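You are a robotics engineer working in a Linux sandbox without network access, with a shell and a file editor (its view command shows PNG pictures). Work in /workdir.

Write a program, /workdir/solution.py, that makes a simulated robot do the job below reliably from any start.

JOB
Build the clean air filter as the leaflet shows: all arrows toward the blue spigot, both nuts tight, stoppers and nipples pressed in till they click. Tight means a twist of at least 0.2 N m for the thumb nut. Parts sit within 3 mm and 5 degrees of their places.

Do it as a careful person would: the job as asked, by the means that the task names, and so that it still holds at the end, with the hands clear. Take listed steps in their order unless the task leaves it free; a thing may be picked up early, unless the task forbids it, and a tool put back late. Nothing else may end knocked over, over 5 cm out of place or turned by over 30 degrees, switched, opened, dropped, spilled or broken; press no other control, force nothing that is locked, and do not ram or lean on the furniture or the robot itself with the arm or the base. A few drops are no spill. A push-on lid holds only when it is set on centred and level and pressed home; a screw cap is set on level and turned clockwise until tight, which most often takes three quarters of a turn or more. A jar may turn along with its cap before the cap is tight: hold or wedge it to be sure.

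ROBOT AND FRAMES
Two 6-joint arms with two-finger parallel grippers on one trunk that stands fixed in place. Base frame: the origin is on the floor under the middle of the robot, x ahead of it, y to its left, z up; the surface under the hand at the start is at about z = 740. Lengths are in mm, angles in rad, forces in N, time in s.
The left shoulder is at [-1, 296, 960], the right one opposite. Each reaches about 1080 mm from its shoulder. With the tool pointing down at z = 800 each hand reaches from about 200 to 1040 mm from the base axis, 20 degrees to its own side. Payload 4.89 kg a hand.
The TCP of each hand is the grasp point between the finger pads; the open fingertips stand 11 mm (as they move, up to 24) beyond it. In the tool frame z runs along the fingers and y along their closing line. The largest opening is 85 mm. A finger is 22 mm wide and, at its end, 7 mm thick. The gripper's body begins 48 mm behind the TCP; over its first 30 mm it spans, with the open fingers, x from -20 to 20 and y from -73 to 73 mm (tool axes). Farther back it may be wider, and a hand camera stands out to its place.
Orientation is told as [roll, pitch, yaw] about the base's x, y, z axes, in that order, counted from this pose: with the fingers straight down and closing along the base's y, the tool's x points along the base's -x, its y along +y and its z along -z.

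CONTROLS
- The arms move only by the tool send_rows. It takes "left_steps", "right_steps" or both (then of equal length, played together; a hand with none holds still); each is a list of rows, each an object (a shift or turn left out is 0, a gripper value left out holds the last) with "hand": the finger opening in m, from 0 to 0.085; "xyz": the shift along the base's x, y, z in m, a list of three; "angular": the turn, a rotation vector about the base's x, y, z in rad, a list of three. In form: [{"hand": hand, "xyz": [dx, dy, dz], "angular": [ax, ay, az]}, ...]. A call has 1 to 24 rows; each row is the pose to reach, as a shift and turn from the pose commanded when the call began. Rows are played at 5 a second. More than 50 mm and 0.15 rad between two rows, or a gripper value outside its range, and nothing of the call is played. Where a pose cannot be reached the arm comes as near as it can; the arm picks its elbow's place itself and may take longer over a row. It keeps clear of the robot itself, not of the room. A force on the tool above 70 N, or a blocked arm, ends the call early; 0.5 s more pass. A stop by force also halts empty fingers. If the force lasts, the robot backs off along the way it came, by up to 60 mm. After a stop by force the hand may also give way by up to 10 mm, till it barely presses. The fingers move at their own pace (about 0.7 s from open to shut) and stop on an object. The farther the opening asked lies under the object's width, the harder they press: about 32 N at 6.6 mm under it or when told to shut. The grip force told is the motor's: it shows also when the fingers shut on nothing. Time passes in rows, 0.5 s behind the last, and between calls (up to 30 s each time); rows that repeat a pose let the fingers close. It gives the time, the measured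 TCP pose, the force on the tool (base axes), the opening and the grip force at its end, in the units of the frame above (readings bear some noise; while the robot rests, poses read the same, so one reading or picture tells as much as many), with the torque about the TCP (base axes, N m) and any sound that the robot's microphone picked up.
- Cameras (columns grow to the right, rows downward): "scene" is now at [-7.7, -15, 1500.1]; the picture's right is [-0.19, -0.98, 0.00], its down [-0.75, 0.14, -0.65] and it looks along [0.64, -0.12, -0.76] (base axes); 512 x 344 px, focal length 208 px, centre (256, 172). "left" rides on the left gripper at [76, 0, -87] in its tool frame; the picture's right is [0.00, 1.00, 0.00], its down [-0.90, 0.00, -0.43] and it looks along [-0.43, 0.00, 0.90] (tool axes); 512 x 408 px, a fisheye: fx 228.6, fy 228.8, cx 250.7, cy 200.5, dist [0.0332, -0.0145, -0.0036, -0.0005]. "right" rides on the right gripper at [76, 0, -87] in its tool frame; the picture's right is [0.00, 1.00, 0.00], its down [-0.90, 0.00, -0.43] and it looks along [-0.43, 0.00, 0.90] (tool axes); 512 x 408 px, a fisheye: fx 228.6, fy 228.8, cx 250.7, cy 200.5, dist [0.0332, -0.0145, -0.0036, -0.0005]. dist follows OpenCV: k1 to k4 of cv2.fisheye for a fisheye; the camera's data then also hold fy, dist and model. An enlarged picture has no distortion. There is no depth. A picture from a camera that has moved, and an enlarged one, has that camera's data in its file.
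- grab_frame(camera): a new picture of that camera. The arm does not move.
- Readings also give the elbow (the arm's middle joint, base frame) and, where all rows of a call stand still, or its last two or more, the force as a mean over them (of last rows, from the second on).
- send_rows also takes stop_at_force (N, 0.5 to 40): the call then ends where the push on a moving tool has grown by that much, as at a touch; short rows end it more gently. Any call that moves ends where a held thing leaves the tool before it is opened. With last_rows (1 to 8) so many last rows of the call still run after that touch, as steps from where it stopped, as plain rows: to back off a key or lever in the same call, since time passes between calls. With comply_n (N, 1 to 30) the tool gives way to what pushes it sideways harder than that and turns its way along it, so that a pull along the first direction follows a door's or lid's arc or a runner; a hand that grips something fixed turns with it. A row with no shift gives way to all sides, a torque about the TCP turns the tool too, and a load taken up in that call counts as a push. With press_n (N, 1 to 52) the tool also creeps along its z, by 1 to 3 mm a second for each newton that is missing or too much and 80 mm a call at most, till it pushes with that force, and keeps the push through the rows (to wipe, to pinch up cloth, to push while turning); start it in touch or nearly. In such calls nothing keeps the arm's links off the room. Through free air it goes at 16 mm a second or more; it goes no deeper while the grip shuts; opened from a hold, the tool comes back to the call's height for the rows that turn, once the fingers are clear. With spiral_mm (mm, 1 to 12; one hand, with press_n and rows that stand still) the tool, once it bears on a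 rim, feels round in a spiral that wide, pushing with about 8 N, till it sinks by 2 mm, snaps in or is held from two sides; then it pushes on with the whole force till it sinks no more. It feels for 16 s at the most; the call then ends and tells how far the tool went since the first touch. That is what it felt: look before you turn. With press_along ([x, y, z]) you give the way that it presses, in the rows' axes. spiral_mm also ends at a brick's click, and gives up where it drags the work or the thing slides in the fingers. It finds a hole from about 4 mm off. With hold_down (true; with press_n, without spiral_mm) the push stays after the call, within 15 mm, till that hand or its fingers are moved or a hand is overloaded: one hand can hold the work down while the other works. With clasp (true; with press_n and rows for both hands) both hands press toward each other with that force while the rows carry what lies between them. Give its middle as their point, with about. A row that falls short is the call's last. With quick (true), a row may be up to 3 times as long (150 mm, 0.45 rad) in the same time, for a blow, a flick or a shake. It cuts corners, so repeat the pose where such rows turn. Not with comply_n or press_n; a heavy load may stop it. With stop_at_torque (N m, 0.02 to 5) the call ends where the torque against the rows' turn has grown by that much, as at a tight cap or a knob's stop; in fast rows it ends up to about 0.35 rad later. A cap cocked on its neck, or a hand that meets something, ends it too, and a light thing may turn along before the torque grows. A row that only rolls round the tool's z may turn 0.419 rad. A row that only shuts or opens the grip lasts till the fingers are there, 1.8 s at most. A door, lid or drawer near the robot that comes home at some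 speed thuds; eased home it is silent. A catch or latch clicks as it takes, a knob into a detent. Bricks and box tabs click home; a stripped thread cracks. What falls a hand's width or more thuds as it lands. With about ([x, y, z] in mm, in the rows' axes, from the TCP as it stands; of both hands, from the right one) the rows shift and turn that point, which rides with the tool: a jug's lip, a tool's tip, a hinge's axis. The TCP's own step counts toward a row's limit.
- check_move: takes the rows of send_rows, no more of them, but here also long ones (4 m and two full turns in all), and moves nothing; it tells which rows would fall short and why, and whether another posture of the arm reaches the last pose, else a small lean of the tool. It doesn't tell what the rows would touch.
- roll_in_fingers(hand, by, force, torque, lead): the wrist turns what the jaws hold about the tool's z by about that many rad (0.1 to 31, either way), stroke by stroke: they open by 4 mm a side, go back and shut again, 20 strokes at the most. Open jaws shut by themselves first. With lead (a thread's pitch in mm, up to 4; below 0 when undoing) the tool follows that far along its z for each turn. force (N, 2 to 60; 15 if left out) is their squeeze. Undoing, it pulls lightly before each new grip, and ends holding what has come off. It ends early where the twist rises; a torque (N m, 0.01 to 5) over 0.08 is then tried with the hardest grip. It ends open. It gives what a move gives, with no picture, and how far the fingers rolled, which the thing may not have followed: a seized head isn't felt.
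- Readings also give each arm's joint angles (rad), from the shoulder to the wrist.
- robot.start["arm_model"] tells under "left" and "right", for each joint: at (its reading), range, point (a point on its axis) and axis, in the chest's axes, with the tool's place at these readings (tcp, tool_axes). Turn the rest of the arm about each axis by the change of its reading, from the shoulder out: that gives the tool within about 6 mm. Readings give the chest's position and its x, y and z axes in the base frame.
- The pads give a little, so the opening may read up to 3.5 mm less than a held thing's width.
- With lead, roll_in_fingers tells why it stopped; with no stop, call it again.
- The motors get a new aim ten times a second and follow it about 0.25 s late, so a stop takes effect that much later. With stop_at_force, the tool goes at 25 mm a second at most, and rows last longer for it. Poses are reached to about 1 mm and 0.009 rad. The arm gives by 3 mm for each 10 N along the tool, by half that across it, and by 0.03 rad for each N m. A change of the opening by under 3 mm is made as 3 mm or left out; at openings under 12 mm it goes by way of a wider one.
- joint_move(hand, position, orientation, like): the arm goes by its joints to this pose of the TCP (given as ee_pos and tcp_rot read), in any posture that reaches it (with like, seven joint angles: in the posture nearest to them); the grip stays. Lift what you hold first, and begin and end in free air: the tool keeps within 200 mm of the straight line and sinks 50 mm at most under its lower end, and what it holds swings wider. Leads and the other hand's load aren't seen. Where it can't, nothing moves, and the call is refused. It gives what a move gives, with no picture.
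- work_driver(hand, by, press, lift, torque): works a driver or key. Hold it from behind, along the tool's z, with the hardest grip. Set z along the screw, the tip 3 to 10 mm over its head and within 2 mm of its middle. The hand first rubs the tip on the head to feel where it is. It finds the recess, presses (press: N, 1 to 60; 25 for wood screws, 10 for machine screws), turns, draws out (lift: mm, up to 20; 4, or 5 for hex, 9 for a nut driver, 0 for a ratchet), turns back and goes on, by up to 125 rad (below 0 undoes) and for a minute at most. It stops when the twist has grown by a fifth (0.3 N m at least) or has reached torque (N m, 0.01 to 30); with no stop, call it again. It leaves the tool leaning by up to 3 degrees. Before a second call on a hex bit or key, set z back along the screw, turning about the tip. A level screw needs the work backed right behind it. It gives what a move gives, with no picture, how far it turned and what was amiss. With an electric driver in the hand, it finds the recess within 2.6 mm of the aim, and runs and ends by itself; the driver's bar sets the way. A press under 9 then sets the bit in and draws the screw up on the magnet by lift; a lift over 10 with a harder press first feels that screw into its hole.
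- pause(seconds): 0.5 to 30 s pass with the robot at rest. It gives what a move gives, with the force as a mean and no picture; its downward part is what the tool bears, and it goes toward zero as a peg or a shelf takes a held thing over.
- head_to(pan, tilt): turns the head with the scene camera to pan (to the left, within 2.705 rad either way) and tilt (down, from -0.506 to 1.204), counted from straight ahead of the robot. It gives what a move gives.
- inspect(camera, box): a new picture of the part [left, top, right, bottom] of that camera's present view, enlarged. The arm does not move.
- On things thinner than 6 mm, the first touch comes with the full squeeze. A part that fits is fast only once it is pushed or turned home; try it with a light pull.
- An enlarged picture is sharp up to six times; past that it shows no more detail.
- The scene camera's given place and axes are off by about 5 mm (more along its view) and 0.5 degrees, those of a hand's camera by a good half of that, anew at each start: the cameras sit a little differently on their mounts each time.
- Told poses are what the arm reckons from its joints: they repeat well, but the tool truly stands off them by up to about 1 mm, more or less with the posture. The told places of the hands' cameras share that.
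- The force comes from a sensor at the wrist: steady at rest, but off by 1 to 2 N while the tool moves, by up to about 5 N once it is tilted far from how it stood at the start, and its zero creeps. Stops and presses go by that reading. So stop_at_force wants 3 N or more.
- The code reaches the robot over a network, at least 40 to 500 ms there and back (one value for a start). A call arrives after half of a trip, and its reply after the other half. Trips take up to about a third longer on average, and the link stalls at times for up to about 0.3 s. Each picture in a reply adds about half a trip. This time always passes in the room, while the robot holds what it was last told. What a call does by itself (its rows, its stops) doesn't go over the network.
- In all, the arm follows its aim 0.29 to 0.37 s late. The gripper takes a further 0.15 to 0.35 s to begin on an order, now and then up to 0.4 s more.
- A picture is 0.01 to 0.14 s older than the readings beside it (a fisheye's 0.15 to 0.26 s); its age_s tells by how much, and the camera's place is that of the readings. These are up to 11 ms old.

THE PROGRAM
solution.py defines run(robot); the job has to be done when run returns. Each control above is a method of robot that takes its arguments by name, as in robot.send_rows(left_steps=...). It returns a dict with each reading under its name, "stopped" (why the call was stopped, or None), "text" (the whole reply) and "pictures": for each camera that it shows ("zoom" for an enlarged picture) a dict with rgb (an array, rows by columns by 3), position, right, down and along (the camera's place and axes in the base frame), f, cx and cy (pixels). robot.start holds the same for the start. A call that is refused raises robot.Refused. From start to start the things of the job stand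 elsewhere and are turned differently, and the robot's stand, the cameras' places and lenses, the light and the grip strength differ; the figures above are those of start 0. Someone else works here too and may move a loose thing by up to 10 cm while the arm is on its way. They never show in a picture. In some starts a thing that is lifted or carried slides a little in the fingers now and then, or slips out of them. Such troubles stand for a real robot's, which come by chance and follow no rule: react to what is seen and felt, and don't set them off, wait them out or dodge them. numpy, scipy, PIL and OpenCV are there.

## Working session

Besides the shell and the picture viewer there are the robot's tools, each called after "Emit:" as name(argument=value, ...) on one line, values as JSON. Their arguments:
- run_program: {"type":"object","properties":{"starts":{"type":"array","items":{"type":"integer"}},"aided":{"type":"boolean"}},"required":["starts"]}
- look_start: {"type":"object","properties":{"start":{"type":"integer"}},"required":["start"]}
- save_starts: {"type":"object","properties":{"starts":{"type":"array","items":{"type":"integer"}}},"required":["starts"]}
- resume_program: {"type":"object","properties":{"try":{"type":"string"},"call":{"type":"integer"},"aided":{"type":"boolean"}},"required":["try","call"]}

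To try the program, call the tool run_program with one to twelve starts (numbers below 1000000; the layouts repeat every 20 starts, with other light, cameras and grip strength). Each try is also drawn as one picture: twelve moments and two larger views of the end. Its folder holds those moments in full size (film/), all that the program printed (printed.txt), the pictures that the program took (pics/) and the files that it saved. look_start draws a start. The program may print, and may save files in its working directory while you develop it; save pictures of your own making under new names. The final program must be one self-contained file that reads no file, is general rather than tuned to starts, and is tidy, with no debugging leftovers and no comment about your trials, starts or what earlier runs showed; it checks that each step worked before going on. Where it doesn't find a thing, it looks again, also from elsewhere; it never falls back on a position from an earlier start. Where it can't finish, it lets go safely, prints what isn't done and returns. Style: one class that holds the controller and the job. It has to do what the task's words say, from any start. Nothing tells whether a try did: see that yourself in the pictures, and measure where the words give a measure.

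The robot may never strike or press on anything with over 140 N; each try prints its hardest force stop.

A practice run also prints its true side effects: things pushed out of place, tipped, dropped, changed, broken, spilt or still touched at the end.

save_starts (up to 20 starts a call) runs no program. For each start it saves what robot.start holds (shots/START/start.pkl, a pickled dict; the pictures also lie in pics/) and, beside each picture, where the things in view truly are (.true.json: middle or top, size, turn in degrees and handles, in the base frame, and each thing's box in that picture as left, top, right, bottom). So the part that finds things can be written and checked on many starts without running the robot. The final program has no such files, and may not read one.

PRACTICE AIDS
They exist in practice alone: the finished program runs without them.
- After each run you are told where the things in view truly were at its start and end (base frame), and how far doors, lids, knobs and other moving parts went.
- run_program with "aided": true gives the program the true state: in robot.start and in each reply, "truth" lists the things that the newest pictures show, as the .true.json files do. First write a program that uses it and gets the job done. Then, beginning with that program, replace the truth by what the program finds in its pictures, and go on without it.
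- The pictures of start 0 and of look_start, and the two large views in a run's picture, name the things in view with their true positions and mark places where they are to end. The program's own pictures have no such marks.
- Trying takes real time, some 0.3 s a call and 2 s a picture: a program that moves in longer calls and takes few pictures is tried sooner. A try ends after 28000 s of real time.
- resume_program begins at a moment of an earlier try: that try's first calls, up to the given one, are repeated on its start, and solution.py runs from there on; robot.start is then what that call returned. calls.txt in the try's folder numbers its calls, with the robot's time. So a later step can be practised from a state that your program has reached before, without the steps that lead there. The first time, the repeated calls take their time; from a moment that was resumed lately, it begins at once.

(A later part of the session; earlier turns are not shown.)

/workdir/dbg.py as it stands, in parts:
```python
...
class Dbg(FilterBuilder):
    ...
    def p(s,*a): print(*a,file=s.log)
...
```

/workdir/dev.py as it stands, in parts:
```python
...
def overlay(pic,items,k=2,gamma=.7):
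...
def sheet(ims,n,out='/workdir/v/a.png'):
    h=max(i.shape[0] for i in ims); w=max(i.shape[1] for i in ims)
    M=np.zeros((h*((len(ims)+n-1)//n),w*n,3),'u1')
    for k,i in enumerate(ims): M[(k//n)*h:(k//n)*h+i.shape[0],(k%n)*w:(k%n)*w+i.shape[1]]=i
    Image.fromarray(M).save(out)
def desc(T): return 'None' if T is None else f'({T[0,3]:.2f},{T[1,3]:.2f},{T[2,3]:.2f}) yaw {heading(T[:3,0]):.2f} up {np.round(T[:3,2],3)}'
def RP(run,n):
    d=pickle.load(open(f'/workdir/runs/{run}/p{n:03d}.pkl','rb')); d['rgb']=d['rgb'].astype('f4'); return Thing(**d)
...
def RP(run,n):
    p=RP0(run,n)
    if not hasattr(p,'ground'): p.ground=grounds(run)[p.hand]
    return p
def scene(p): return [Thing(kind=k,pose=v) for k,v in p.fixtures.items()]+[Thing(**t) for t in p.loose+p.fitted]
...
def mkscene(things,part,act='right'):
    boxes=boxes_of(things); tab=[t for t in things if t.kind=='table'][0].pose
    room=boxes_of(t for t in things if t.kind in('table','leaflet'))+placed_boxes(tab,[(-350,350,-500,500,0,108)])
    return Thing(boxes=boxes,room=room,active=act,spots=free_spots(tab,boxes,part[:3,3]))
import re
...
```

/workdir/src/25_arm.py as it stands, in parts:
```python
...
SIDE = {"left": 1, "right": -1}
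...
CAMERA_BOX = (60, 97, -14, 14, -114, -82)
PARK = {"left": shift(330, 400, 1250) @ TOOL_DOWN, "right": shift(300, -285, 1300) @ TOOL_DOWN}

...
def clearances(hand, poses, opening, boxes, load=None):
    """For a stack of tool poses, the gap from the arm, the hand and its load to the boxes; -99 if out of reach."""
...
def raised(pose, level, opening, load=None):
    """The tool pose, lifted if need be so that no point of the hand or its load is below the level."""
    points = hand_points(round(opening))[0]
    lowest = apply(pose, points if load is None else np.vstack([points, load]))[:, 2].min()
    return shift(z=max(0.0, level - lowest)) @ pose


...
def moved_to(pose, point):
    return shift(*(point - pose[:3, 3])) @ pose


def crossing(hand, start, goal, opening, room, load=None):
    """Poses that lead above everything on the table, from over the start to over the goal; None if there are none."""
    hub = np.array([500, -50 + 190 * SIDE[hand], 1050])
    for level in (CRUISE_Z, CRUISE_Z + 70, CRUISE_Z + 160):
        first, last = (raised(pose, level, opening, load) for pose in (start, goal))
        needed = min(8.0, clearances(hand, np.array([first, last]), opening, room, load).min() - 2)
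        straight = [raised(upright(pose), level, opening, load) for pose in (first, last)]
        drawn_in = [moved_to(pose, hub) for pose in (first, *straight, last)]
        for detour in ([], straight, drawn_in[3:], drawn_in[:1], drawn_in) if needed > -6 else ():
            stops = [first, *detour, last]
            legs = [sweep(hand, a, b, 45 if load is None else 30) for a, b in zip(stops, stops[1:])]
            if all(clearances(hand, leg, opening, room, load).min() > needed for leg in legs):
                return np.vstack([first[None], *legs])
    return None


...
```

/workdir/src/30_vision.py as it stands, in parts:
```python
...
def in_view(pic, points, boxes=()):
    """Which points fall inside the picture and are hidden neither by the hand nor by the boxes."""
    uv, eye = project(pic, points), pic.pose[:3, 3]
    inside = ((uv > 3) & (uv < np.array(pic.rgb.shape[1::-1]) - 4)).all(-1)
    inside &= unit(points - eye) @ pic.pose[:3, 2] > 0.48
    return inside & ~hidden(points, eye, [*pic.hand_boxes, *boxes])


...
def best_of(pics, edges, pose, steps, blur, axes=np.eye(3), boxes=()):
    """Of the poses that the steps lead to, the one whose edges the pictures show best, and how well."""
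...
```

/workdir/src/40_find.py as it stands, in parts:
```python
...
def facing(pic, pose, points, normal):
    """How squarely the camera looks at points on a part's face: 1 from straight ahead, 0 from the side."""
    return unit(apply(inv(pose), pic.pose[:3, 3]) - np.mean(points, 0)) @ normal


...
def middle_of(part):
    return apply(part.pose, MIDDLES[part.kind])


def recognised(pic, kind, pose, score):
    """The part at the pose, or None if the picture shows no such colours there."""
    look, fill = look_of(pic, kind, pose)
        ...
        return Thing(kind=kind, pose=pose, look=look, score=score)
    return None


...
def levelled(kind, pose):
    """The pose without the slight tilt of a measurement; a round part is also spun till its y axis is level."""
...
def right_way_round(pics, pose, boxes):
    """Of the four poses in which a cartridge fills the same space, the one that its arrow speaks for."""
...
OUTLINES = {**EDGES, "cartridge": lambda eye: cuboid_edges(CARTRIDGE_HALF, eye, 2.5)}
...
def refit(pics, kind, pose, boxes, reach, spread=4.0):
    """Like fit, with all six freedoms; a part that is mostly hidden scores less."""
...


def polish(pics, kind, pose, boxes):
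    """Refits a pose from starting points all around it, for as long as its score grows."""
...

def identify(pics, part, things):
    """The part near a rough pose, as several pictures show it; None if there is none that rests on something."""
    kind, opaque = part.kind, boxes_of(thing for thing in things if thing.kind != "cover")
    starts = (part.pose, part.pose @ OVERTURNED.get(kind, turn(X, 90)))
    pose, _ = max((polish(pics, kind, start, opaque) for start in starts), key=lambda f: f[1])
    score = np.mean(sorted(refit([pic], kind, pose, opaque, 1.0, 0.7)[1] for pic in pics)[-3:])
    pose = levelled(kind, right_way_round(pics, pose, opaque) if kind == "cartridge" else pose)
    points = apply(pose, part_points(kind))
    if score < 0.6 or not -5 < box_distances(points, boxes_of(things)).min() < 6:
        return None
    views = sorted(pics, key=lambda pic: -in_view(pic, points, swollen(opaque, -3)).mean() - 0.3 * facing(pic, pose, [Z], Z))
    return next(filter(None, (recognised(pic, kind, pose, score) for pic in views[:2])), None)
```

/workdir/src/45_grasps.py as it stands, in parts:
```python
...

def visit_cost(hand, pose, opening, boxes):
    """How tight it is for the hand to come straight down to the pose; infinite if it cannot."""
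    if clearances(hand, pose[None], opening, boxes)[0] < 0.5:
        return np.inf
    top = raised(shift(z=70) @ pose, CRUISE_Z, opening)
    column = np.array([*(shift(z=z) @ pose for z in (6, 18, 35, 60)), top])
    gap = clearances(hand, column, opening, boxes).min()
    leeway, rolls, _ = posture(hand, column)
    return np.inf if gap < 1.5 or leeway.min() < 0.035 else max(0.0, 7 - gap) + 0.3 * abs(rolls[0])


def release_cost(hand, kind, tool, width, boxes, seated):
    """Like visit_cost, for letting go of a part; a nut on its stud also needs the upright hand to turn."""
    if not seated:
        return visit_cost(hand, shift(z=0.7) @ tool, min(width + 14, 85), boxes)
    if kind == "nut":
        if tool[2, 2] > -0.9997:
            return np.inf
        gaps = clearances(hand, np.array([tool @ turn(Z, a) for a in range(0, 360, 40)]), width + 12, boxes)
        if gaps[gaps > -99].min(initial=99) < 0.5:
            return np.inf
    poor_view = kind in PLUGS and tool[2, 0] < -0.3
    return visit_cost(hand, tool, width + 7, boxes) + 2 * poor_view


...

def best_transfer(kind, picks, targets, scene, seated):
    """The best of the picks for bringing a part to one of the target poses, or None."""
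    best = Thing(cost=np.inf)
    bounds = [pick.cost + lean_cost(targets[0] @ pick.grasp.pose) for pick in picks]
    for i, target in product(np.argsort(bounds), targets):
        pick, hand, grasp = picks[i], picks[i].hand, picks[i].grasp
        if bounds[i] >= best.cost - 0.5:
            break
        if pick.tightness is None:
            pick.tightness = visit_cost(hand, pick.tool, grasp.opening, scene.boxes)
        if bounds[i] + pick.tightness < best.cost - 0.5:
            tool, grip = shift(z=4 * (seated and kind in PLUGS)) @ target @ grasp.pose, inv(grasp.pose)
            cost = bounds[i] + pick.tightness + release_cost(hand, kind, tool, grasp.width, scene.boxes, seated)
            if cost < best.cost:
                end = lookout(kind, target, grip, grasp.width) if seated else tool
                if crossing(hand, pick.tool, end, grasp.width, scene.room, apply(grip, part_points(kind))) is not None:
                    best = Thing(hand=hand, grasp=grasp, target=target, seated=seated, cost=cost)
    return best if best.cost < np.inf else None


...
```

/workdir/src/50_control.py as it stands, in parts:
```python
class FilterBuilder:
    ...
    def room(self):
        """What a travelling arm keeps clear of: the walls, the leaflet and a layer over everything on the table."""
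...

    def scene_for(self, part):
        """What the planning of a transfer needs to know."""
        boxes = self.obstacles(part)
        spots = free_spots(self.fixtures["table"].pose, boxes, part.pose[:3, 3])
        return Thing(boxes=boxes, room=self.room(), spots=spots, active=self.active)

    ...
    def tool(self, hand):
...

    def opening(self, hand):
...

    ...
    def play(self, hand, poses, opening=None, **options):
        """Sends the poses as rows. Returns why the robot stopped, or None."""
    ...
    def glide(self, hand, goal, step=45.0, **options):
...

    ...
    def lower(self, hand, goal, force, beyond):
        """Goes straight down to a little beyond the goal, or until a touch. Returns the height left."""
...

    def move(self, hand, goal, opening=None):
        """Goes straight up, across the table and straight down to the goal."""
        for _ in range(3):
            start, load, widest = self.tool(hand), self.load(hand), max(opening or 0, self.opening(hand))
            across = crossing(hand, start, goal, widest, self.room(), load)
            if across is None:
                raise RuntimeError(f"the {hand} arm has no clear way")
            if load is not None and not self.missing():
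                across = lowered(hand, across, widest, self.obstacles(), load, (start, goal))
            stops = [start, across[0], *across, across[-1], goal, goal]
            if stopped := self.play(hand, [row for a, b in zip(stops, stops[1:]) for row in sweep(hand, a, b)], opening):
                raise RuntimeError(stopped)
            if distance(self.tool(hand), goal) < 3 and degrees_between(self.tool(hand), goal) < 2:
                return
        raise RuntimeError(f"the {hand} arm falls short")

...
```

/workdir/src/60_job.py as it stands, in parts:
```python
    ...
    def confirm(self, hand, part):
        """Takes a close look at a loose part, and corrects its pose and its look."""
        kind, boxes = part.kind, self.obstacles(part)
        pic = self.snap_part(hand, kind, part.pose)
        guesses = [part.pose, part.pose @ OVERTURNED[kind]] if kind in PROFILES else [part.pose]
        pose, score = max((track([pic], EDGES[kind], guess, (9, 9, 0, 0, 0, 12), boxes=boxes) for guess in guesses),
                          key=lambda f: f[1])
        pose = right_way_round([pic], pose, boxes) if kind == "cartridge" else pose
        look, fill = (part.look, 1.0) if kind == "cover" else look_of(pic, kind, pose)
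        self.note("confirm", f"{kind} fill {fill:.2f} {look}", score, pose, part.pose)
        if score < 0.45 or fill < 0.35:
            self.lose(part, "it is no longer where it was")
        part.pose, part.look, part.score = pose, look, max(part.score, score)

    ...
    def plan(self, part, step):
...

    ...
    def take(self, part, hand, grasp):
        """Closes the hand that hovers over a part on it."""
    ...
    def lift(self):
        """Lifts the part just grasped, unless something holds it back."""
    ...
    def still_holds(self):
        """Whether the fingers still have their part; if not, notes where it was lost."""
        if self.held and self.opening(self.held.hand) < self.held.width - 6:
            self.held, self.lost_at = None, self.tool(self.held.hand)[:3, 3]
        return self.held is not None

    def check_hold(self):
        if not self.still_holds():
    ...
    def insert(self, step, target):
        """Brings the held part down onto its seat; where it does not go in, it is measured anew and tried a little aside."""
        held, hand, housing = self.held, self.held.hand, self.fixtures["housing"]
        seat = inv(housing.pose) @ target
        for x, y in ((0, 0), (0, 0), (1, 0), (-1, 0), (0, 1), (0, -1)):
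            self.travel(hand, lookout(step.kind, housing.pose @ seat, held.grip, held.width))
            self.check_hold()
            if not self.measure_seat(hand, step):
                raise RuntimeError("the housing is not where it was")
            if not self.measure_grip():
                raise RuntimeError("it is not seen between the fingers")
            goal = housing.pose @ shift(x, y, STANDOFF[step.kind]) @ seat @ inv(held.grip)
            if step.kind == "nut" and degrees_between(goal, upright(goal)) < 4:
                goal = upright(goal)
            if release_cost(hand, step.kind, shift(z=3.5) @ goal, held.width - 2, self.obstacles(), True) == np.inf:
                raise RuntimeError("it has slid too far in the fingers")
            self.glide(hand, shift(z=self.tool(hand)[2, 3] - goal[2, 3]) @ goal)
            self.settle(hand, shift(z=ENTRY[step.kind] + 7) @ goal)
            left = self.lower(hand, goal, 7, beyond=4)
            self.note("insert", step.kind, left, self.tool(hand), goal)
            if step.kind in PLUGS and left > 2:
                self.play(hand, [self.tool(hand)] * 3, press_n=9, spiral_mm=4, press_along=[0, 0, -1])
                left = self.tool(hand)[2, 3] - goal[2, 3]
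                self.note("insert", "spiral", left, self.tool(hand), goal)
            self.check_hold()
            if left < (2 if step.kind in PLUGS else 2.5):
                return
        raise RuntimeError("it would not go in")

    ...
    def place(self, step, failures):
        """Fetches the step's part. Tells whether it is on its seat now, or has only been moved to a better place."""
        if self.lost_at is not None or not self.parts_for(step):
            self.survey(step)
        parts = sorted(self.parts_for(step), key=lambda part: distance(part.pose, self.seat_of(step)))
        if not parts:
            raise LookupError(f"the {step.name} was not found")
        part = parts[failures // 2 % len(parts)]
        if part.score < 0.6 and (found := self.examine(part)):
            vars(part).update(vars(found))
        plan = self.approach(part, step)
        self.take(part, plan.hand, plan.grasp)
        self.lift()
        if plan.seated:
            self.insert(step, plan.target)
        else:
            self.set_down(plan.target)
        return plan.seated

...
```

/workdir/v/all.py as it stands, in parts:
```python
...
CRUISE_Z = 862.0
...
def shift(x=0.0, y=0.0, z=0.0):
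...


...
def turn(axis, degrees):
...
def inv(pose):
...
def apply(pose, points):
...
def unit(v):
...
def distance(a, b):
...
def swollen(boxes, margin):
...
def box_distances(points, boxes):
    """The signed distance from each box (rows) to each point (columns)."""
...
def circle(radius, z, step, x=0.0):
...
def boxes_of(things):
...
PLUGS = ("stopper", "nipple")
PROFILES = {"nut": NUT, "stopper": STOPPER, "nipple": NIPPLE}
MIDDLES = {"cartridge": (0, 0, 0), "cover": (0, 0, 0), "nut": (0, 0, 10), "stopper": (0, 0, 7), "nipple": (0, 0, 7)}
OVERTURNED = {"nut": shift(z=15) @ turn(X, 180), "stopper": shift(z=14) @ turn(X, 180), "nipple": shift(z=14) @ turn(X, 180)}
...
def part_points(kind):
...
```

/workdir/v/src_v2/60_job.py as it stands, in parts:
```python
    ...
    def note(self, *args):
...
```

```bash
cd /workdir && python - <<'E'
import re
def sub(f,a,b):
    s=open(f).read(); assert s.count(a)==1,(f,a,s.count(a)); open(f,'w').write(s.replace(a,b))
# --- identify
s=open('src/40_find.py').read()
i=s.index('def identify(')
s=s[:i]+'''def attitudes(kind, pose):
    """The pose, and others about the same middle that a part might be mistaken in."""
    if kind not in PROFILES:
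        return [pose, pose @ turn(X, 90)]
    sides = [turn(Z, yaw) @ turn(Y, tilt) for tilt in (45, 90, 135) for yaw in range(0, 360, 36)] + [turn(Y, 0), turn(Y, 180)]
    middle = shift(*apply(pose, MIDDLES[kind]))
    return [pose, pose @ OVERTURNED[kind], *(middle @ side @ inv(shift(*MIDDLES[kind])) for side in sides)]


def rests_on(kind, pose, boxes):
    """Whether a part at the pose touches one of the boxes without sinking into any."""
    points = np.vstack([circle(r, z, 4)[:, :3] for z, r in PROFILES[kind]]) if kind in PROFILES else part_points(kind)
    return -4 < box_distances(apply(pose, points), boxes).min() < 6


def identify(pics, part, things):
    """The part near a rough pose, as several pictures show it; None if there is none that rests on something."""
    kind, boxes, opaque = part.kind, boxes_of(things), boxes_of(thing for thing in things if thing.kind != "cover")

    def likeliest(fits, count):
        return [pose for pose, _ in sorted(fits, key=lambda f: -f[1]) if rests_on(kind, pose, boxes)][:count]

    steps = [(*step, 0, 0, 0) for step in product(np.arange(-7.5, 8, 2.5), repeat=3)]
    starts = [best_of(pics, OUTLINES[kind], start, steps, 3.0, boxes=opaque)[0] for start in attitudes(kind, part.pose)]
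    fits = [refit(pics, kind, start, opaque, 3.0) for start in (part.pose, *starts)]
    for pose in likeliest([polish(pics, kind, pose, opaque) for pose in likeliest(fits, 3)], 1):
        score = np.mean(sorted(refit([pic], kind, pose, opaque, 1.0, 0.7)[1] for pic in pics)[-3:])
        pose = levelled(kind, right_way_round(pics, pose, opaque) if kind == "cartridge" else pose)
        points = apply(pose, part_points(kind))
        views = sorted(pics, key=lambda pic: -in_view(pic, points, swollen(opaque, -3)).mean() - 0.3 * facing(pic, pose, [Z], Z))
        if score > 0.6:
            return next(filter(None, (recognised(pic, kind, pose, score) for pic in views[:2])), None)
    return None


'''
open('src/40_find.py','w').write(s)
E
tail -c 300 src/30_vision.py | od -c | tail -3; head -c 100 src/45_grasps.py; git -C /workdir status 2>/dev/null | head -1
cat > t24.py <<'E'
from dev import *
import sys
cases=[('015_start418',(138,139,140),'nipple',shift(645,-378,747.6)),('015_start401',(86,87,88,89),'stopper',None),('015_start400',(141,142,143,144),'nipple',shift(728.6,-171.8,828)@turn(Y,90))]
for run,ns,kind,T in cases:
    pics=[RP(run,n) for n in ns]; things=scene(pics[0])
    if T is None: T=min((t for t in things if t.kind==kind),key=lambda t:np.linalg.norm(middle_of(t)-pics[0].point)).pose
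    things=[t for t in things if t.kind!=kind or distance(t.pose,T)>10]
    t0=time.time(); r=identify(pics,Thing(kind=kind,pose=T),things); print(run,r and (round(r.score,2),desc(r.pose)),f'{time.time()-t0:.0f}s')
E
python t24.py; grep -n "examine\|fallen nip" runs/014_start319/log.txt | cut -c1-170 | head
```

```text
0000420   [   1   ]   ,       d   e   f   a   u   l   t   =   (   N   o
0000440   n   e   ,       0   .   0   )   )  \n  \n  \n
0000454
# ---------------------------------------------------------------- grasps

TILTS = (0, 15, -15, 30, 015_start418 (np.float64(0.74), '(644.36,-377.48,747.06) yaw 168.09 up [-0.  0.  1.]') 4s
015_start401 (np.float64(0.79), '(517.94,-122.29,753.87) yaw 125.73 up [-0.  0. -1.]') 6s
015_start400 (np.float64(0.78), '(727.36,-171.32,828.68) yaw 145.37 up [ 0.79 -0.55 -0.27]') 8s
41:  [48] #134 t292 examine cartridge 0.57 d [-3.19 -2.79 -2.  ] r [ 116.09 -131.96   -1.73] (588.1,235.4,748.0) yaw -26.0 up [0.75 0.66 0.  ]
45:  [81] #207 t508 examine cartridge 0.56 d [-2.66  2.61 -0.11] r [ 0.   -0.    0.02] (581.5,234.3,748.0) yaw 135.3 up [-0.75 -0.66 -0.  ]
54:  [93] #235 t604 examine cartridge 0.00 d [0. 0. 0.] r [0. 0. 0.] (585.9,233.5,770.0) yaw 39.3 up [ 0.54  0.49 -0.68]
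62:  [109] #273 t746 examine cartridge 0.66 d [0.23 0.14 0.01] r [-0.   -0.   -0.17] (585.0,234.7,747.7) yaw 164.8 up [-0.66  0.75  0.  ]
205:  [214] #674 t1991 fallen nipple 0.76 d [709.83  14.72 824.79] r [ 22.83  87.88 -22.83] (709.8,14.7,824.8) yaw 18.8 up [ 0.87 -0.49 -0.  ]
206:  [218] #684 t2027 examine nipple 0.56 d [-0.01  0.59  0.62] r [ 0.   -0.    0.02] (709.8,15.3,825.4) yaw -2.3 up [ 0.87 -0.49 -0.  ]
212:  [238] #736 t2193 fallen nipple 0.69 d [709.62  14.58 824.17] r [ 22.75  87.9  -22.75] (709.6,14.6,824.2) yaw 114.7 up [ 0.87 -0.48 -0.  ]
213:  [242] #745 t2224 examine nipple 0.61 d [-0.07 -0.2  -0.15] r [ 0.   0.  -0.1] (709.6,14.4,824.0) yaw 40.2 up [ 0.87 -0.49 -0.  ]
219:  [261] #793 t2386 fallen nipple 0.75 d [709.44  15.59 825.14] r [ 23.79  87.7  -23.79] (709.4,15.6,825.1) yaw 93.1 up [ 0.86 -0.51 -0.  ]
220:  [265] #802 t2418 examine nipple 0.54 d [ 0.38 -0.1   0.24] r [ 0.   -0.    1.34] (709.8,15.5,825.4) yaw -167.6 up [ 0.87 -0.48  0.  ]
```

```bash
cd /workdir && cat > t24.py <<'E'
from dev import *
import sys
N=shift(709.8,14.7,824.8)@turn(Z,-29)@turn(Y,90); C=shift(585,234.5,748)@turn(Z,41)@turn(Y,90)
cases=[('014_start319',range(215,219),'nipple',N),('014_start319',range(239,243),'nipple',N),('014_start319',range(262,266),'nipple',N),('014_start319',range(45,49),'cartridge',C),('014_start319',range(78,82),'cartridge',C),('014_start319',range(106,110),'cartridge',C)]
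ims=[]
for run,ns,kind,T in cases:
    pics=[RP(run,n) for n in ns]; pics=[p for p in pics if p.radius in (35,60)]; things=scene(pics[0])
    things=[t for t in things if t.kind!=kind or distance(t.pose,T)>10]
    t0=time.time(); r=identify(pics,Thing(kind=kind,pose=T),things); print(run,len(pics),r and (round(r.score,2),desc(r.pose)),f'{time.time()-t0:.0f}s')
    if ns[0] in(215,106): ims+=[cv2.resize(overlay(p,[(OUTLINES[kind],r.pose if r else T)],1),(380,380),interpolation=cv2.INTER_AREA) for p in pics]
print([t for t in pics[0].truth if np.linalg.norm(np.array(t['centre'])-C[:3,3])<40])
sheet(ims,4)
E
python t24.py | cut -c1-300
```

```text
014_start319 4 (np.float64(0.76), '(709.80,15.33,825.41) yaw 164.26 up [ 0.87 -0.49  0.  ]') 5s
014_start319 4 (np.float64(0.76), '(709.55,14.38,824.03) yaw -155.78 up [ 0.87 -0.49  0.  ]') 5s
014_start319 4 (np.float64(0.76), '(709.83,15.49,825.38) yaw -53.80 up [ 0.87 -0.48 -0.  ]') 5s
014_start319 4 (np.float64(0.92), '(585.01,234.86,747.64) yaw 13.60 up [-0.66  0.75  0.  ]') 3s
014_start319 4 (np.float64(0.92), '(584.90,234.53,747.64) yaw -135.93 up [-0.66  0.75 -0.  ]') 2s
014_start319 4 (np.float64(0.92), '(585.00,234.67,747.69) yaw -28.78 up [-0.66  0.75  0.  ]') 3sTraceback (most recent call last):
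  File "/workdir/t24.py", line 11, in <module>
    print([t for t in pics[0].truth if np.linalg.norm(np.array(t['centre'])-C[:3,3])<40])
                      ^^^^^^^^^^^^^
TypeError: 'NoneType' object is not iterable
```

View /workdir/v/a.png

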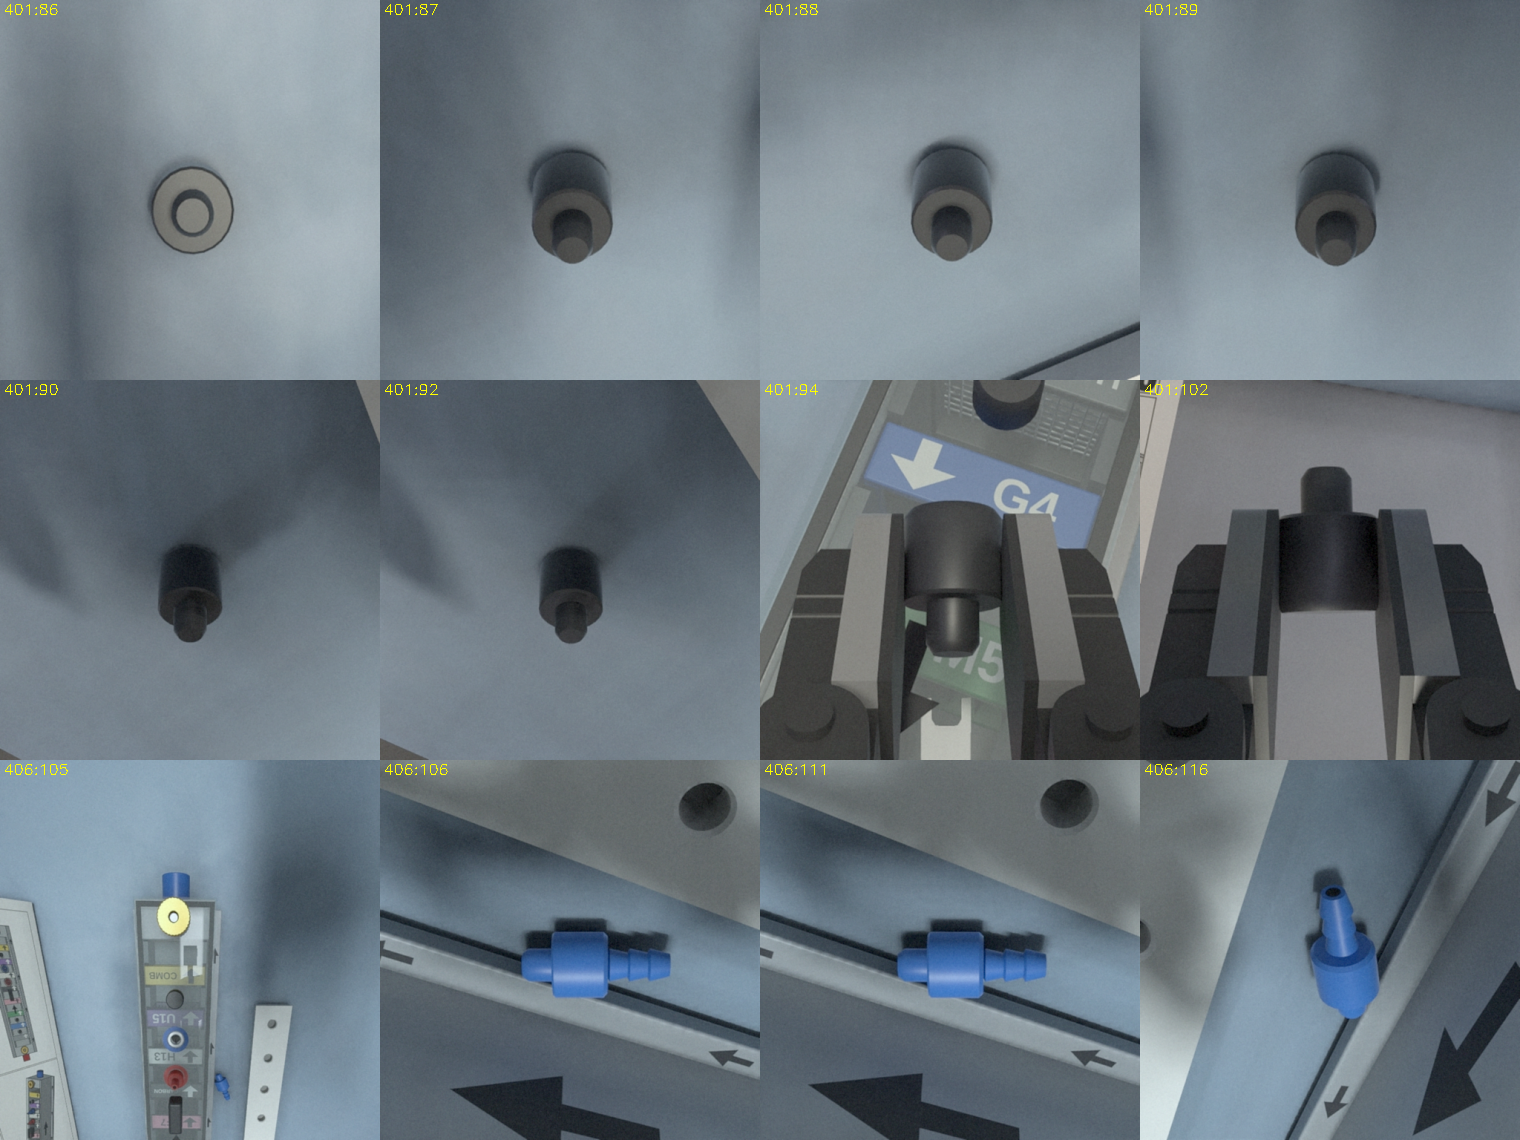

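```bash
cd /workdir && (python t8.py s 2 5 4 19 7 16 9 11 > v/s.txt 2>&1 &) ; sleep 3; (python t8.py c 2 5 4 19 7 16 9 11 > v/c.txt 2>&1 &) ; sleep 3; python - <<'E'
def sub(f,a,b):
    s=open(f).read(); assert s.count(a)==1,(f,a,s.count(a)); open(f,'w').write(s.replace(a,b))
# way out of the reach limit
sub('src/25_arm.py','''PARK = {''','''HUB = {"left": np.array([500, 140, 1050]), "right": np.array([500, -240, 1050])}
PARK = {''')
sub('src/25_arm.py','''    hub = np.array([500, -50 + 190 * SIDE[hand], 1050])
''','')
sub('src/25_arm.py','moved_to(pose, hub)','moved_to(pose, HUB[hand])')
sub('src/50_control.py','''    def move(self, hand, goal, opening=None):
        """Goes straight up, across the table and straight down to the goal."""
        for _ in range(3):
            start, load, widest = self.tool(hand), self.load(hand), max(opening or 0, self.opening(hand))
            across = crossing(hand, start, goal, widest, self.room(), load)
            if across is None:
                raise RuntimeError(f"the {hand} arm has no clear way")
''','''    def draw_in(self, hand):
        """Lifts the hand above everything and takes it a stretch toward the middle of its reach."""
        top = raised(self.tool(hand), CRUISE_Z, self.opening(hand), self.load(hand))
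        self.glide(hand, top)
        self.glide(hand, shift(*90 * unit(HUB[hand] - top[:3, 3])) @ top)

    def move(self, hand, goal, opening=None):
        """Goes straight up, across the table and straight down to the goal."""
        for _ in range(3):
            start, load, widest = self.tool(hand), self.load(hand), max(opening or 0, self.opening(hand))
            across = crossing(hand, start, goal, widest, self.room(), load)
            if across is None:
                self.draw_in(hand)
                continue
''')
sub('src/50_control.py','''f"the {hand} arm falls short"''','''f"the {hand} arm does not get there"''')
# stricter relays, closed hand, failed grasps
sub('src/45_grasps.py','def visit_cost(hand, pose, opening, boxes):','def visit_cost(hand, pose, opening, boxes, spare=0.035):')
sub('src/45_grasps.py','''    """How tight it is for the hand to come straight down to the pose; infinite if it cannot."""''','''    """How tight it is for the hand to come straight down to the pose; infinite if the arm has not that much to spare."""''')
sub('src/45_grasps.py','leeway.min() < 0.035','leeway.min() < spare')
sub('src/45_grasps.py','min(width + 14, 85), boxes)','min(width + 14, 85), boxes, spare=0.15)')
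sub('src/45_grasps.py','''def best_transfer(''','''def pick_cost(pick, scene):
    """Like visit_cost, for a grasp: the fingers also need room as they close, and one that has failed is shunned."""
    if clearances(pick.hand, pick.tool[None], pick.grasp.width, scene.boxes)[0] < -1:
        return np.inf
    repeats = sum(distance(pick.tool, tool) < 8 and abs(pick.tool[:3, 1] @ tool[:3, 1]) > 0.97 for tool in scene.failed)
    return visit_cost(pick.hand, pick.tool, pick.grasp.opening, scene.boxes) + 5 * repeats


def best_transfer(''')
sub('src/45_grasps.py','pick.tightness = visit_cost(hand, pick.tool, grasp.opening, scene.boxes)','pick.tightness = pick_cost(pick, scene)')
sub('src/50_control.py','''        self.lost_at = None

''','''        self.lost_at = None
        self.failed_grasps = []

''')
sub('src/50_control.py','spots=spots, active=self.active)','spots=spots, active=self.active, failed=self.failed_grasps)')
sub('src/60_job.py','''        self.take(part, plan.hand, plan.grasp)
        self.lift()
''','''        self.failed_grasps.append(part.pose @ plan.grasp.pose)
        self.take(part, plan.hand, plan.grasp)
        self.lift()
        self.failed_grasps.pop()
''')
sub('src/60_job.py','if score < 0.45 or fill < 0.35:','if score < 0.45 or (fill < 0.35 and score < 0.7):')
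sub('src/60_job.py','''        for x, y in ((0, 0), (0, 0), (1, 0), (-1, 0), (0, 1), (0, -1)):
''','''        for attempt, (x, y) in enumerate([(0, 0), (0, 0), (1, 0), (-1, 0), (0, 1), (0, -1)]):
''')
sub('src/60_job.py','''            if step.kind in PLUGS and left > 2:
                self.play(hand, [self.tool(hand)] * 3, press_n=9, spiral_mm=4, press_along=[0, 0, -1])
''','''            if step.kind in PLUGS and 2 < left < 4.5:
                left = self.lower(hand, goal, 12, beyond=3)
                self.note("insert", "again", left, self.tool(hand), goal)
            if step.kind in PLUGS and left > 2 and attempt:
                self.play(hand, [self.tool(hand)] * 3, press_n=9, spiral_mm=3, press_along=[0, 0, -1])
''')
for f in ('dev.py','t5.py'):
    s=open(f).read(); open(f,'w').write(s.replace('active=act,','active=act,failed=[],'))
E
sleep 420; cat v/s.txt v/c.txt | cut -c1-150
```

```text
5  [185] red ni [ 689. -234.  756.] 90 GOOD ['0.64 tilt 90 unl 0.06'] BAD [] 17s
5  [223] thumb  [ 515. -172.  758.] 39 GOOD ['0.85 tilt 40 unl 0.05'] BAD ['0.72 41'] 22s
4  [172] stoppe [ 692. -345.  748.] 90 GOOD [] BAD ['0.80 6'] 17s
4  [209] blue n [754. -90. 756.] 90 GOOD ['0.65 tilt 90 unl 0.06'] BAD [] 15s
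4  [230] stoppe [ 898. -102.  748.] 90 GOOD [] BAD ['0.65 7'] 11s
19 [176] red ni [546.  49. 748.] 90 GOOD ['0.75 tilt 90 unl 0.05'] BAD [] 12s
19 [195] stoppe [604. -80. 764.] 90 GOOD [] BAD [] 7s
7  [179] stoppe [778. 135. 751.] 180 GOOD ['0.89 tilt 180 unl 0.13'] BAD [] 11s
7  [196] stoppe [ 588. -205.  748.] 90 GOOD ['0.77 tilt 90 unl 0.13'] BAD [] 24s
7  [215] thumb  [827.  63. 753.] 90 GOOD ['0.82 tilt 90 unl 0.15'] BAD [] 11s
16 [197] stoppe [552. -21. 748.] 90 GOOD [] BAD [] 19s
16 [216] thumb  [ 580. -194.  754.] 90 GOOD ['0.78 tilt 90 unl 0.18'] BAD [] 14s
16 [237] thumb  [ 580. -194.  754.] 90 GOOD ['0.69 tilt 90 unl 0.24'] BAD ['0.91 58'] 18s
9  [171] blue n [ 511. -205.  756.] 90 GOOD ['0.65 tilt 90 unl 0.02'] BAD [] 16s
9  [191] stoppe [ 710. -297.  756.] 90 GOOD [] BAD [] 12s
9  [209] stoppe [667. -72. 756.] 90 GOOD [] BAD [] 10s
2  [65] fine c [630.  52. 770.] 0 GOOD ['0.85 tilt 0 unl 0.02'] BAD [] 17s
2  [124] absolu [ 605. -104.  786.] 0 GOOD ['0.80 tilt 0 unl 0.03'] BAD [] 13s
2  [144] coarse [ 517. -256.  764.] 90 GOOD [] BAD ['0.79 3'] 12s
2  [162] carbon [ 699. -161.  775.] 90 GOOD [] BAD ['0.66 32'] 13s
5  [72] coarse [ 547. -147.  761.] 82 GOOD ['0.90 tilt 83 unl 0.17'] BAD ['0.63 110'] 19s
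5  [90] medium [ 440. -450.  767.] 90 GOOD ['0.94 tilt 90 unl 0.04'] BAD [] 18s
5  [109] fine c [756. 109. 770.] 0 GOOD ['0.87 tilt 0 unl 0.03'] BAD [] 13s
5  [128] absolu [605.  35. 767.] 90 GOOD [] BAD ['0.79 3'] 14s
5  [148] mesh g [ 631. -255.  767.] 90 GOOD ['0.82 tilt 90 unl 0.08'] BAD [] 14s
5  [166] carbon [609. -43. 786.] 0 GOOD [] BAD ['0.75 4', '0.79 4'] 16s
4  [65] mesh g [ 681. -110.  761.] 88 GOOD [] BAD ['0.61 35'] 9s
4  [94] carbon [586. 176. 767.] 90 GOOD [] BAD ['0.89 3'] 18s
4  [114] safety [ 656. -267.  770.] 0 GOOD ['0.93 tilt 0 unl 0.16'] BAD ['0.78 5'] 16s
4  [132] absolu [ 593. -212.  752.] 95 GOOD ['0.88 tilt 95 unl 0.03'] BAD [] 14s
4  [152] medium [871. -54. 748.] 90 GOOD ['0.95 tilt 90 unl 0.15'] BAD ['0.76 4'] 15s
19 [83] carbon [813.  58. 748.] 90 GOOD ['0.87 tilt 90 unl 0.15'] BAD ['0.60 78'] 16s
19 [102] safety [ 540. -319.  756.] 80 GOOD [] BAD ['0.63 8'] 14s
19 [121] flow s [ 596. -125.  764.] 90 GOOD ['0.94 tilt 90 unl 0.06'] BAD [] 15s
19 [157] absolu [593. -28. 786.] 0 GOOD [] BAD ['0.61 15'] 12s
7  [65] medium [593.  58. 748.] 90 GOOD [] BAD ['0.65 4'] 11s
7  [83] carbon [625.  36. 763.] 93 GOOD ['0.83 tilt 92 unl 0.19'] BAD [] 13s
7  [101] flow s [ 639. -125.  766.] 47 GOOD ['0.93 tilt 47 unl 0.09'] BAD [] 15s
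7  [122] mesh g [476.  31. 756.] 90 GOOD [] BAD ['0.62 44'] 13s
7  [149] safety [627. -75. 782.] 30 GOOD ['0.86 tilt 30 unl 0.13'] BAD [] 15s
16 [67] carbon [697.  38. 776.] 90 GOOD [] BAD [] 8s
16 [85] medium [622. 106. 752.] 93 GOOD [] BAD [] 11s
16 [124] absolu [802.  -7. 770.] 0 GOOD ['0.82 tilt 0 unl 0.00'] BAD [] 14s
16 [143] mesh g [ 516. -187.  755.] 103 GOOD [] BAD ['0.68 3'] 19s
16 [161] flow s [549. -56. 757.] 107 GOOD ['0.87 tilt 73 unl 0.09'] BAD ['0.61 40'] 15s
```

```bash
cd /workdir && ls && wc -l src/* && cat main.py && cat build.sh
```

```text
base.py
build.sh
dbg.py
dev.py
exp.py
g.py
kin.py
lay.py
main.py
main_drop.py
main_plain.py
meas.py
mos.py
pics
room.py
room2.py
runs
sheet.py
shots
solution.py
src
start0
stats.py
t1.py
t10.py
t11.py
t12.py
t13.py
t14.py
t15.py
t16.py
t17.py
t18.py
t19.py
t2.py
t20.py
t21.py
t22.py
t23.py
t24.py
t3.py
t4.py
t5.py
t6.py
t7.py
t8.py
t9.py
tv.py
v
  123 src/10_geom.py
  176 src/20_models.py
  144 src/25_arm.py
  198 src/30_vision.py
  301 src/40_find.py
  193 src/45_grasps.py
  248 src/50_control.py
  391 src/60_job.py
    4 src/90_run.py
 1778 total
DROP={'stopper':(0.3,1),'nipple':(0.4,1),'nut':(0.3,1),'cartridge':(0.12,1)}
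def run(robot):
    b=Dbg(robot); b.drop=dict(DROP); b.rng=np.random.default_rng(int(robot.start['pictures']['left']['rgb'][200:210,250].sum()))
    try: b.build()
    except Exception: b.p(_tb.format_exc()); print(_tb.format_exc()[-400:])
    b.p('END t',b.state['time_s'],'fitted',len(b.fitted),'cpu',_time.process_time())
#!/bin/sh
# no argument: development build with logging; "final": the plain program
cd /workdir
if [ "$1" = final ]; then cat src/*.py | grep -v 'self\.note' > solution.py; else cat src/[1-8]*.py dbg.py main.py > solution.py; fi
python -c "import ast;ast.parse(open('solution.py').read())"; wc -l solution.py
```

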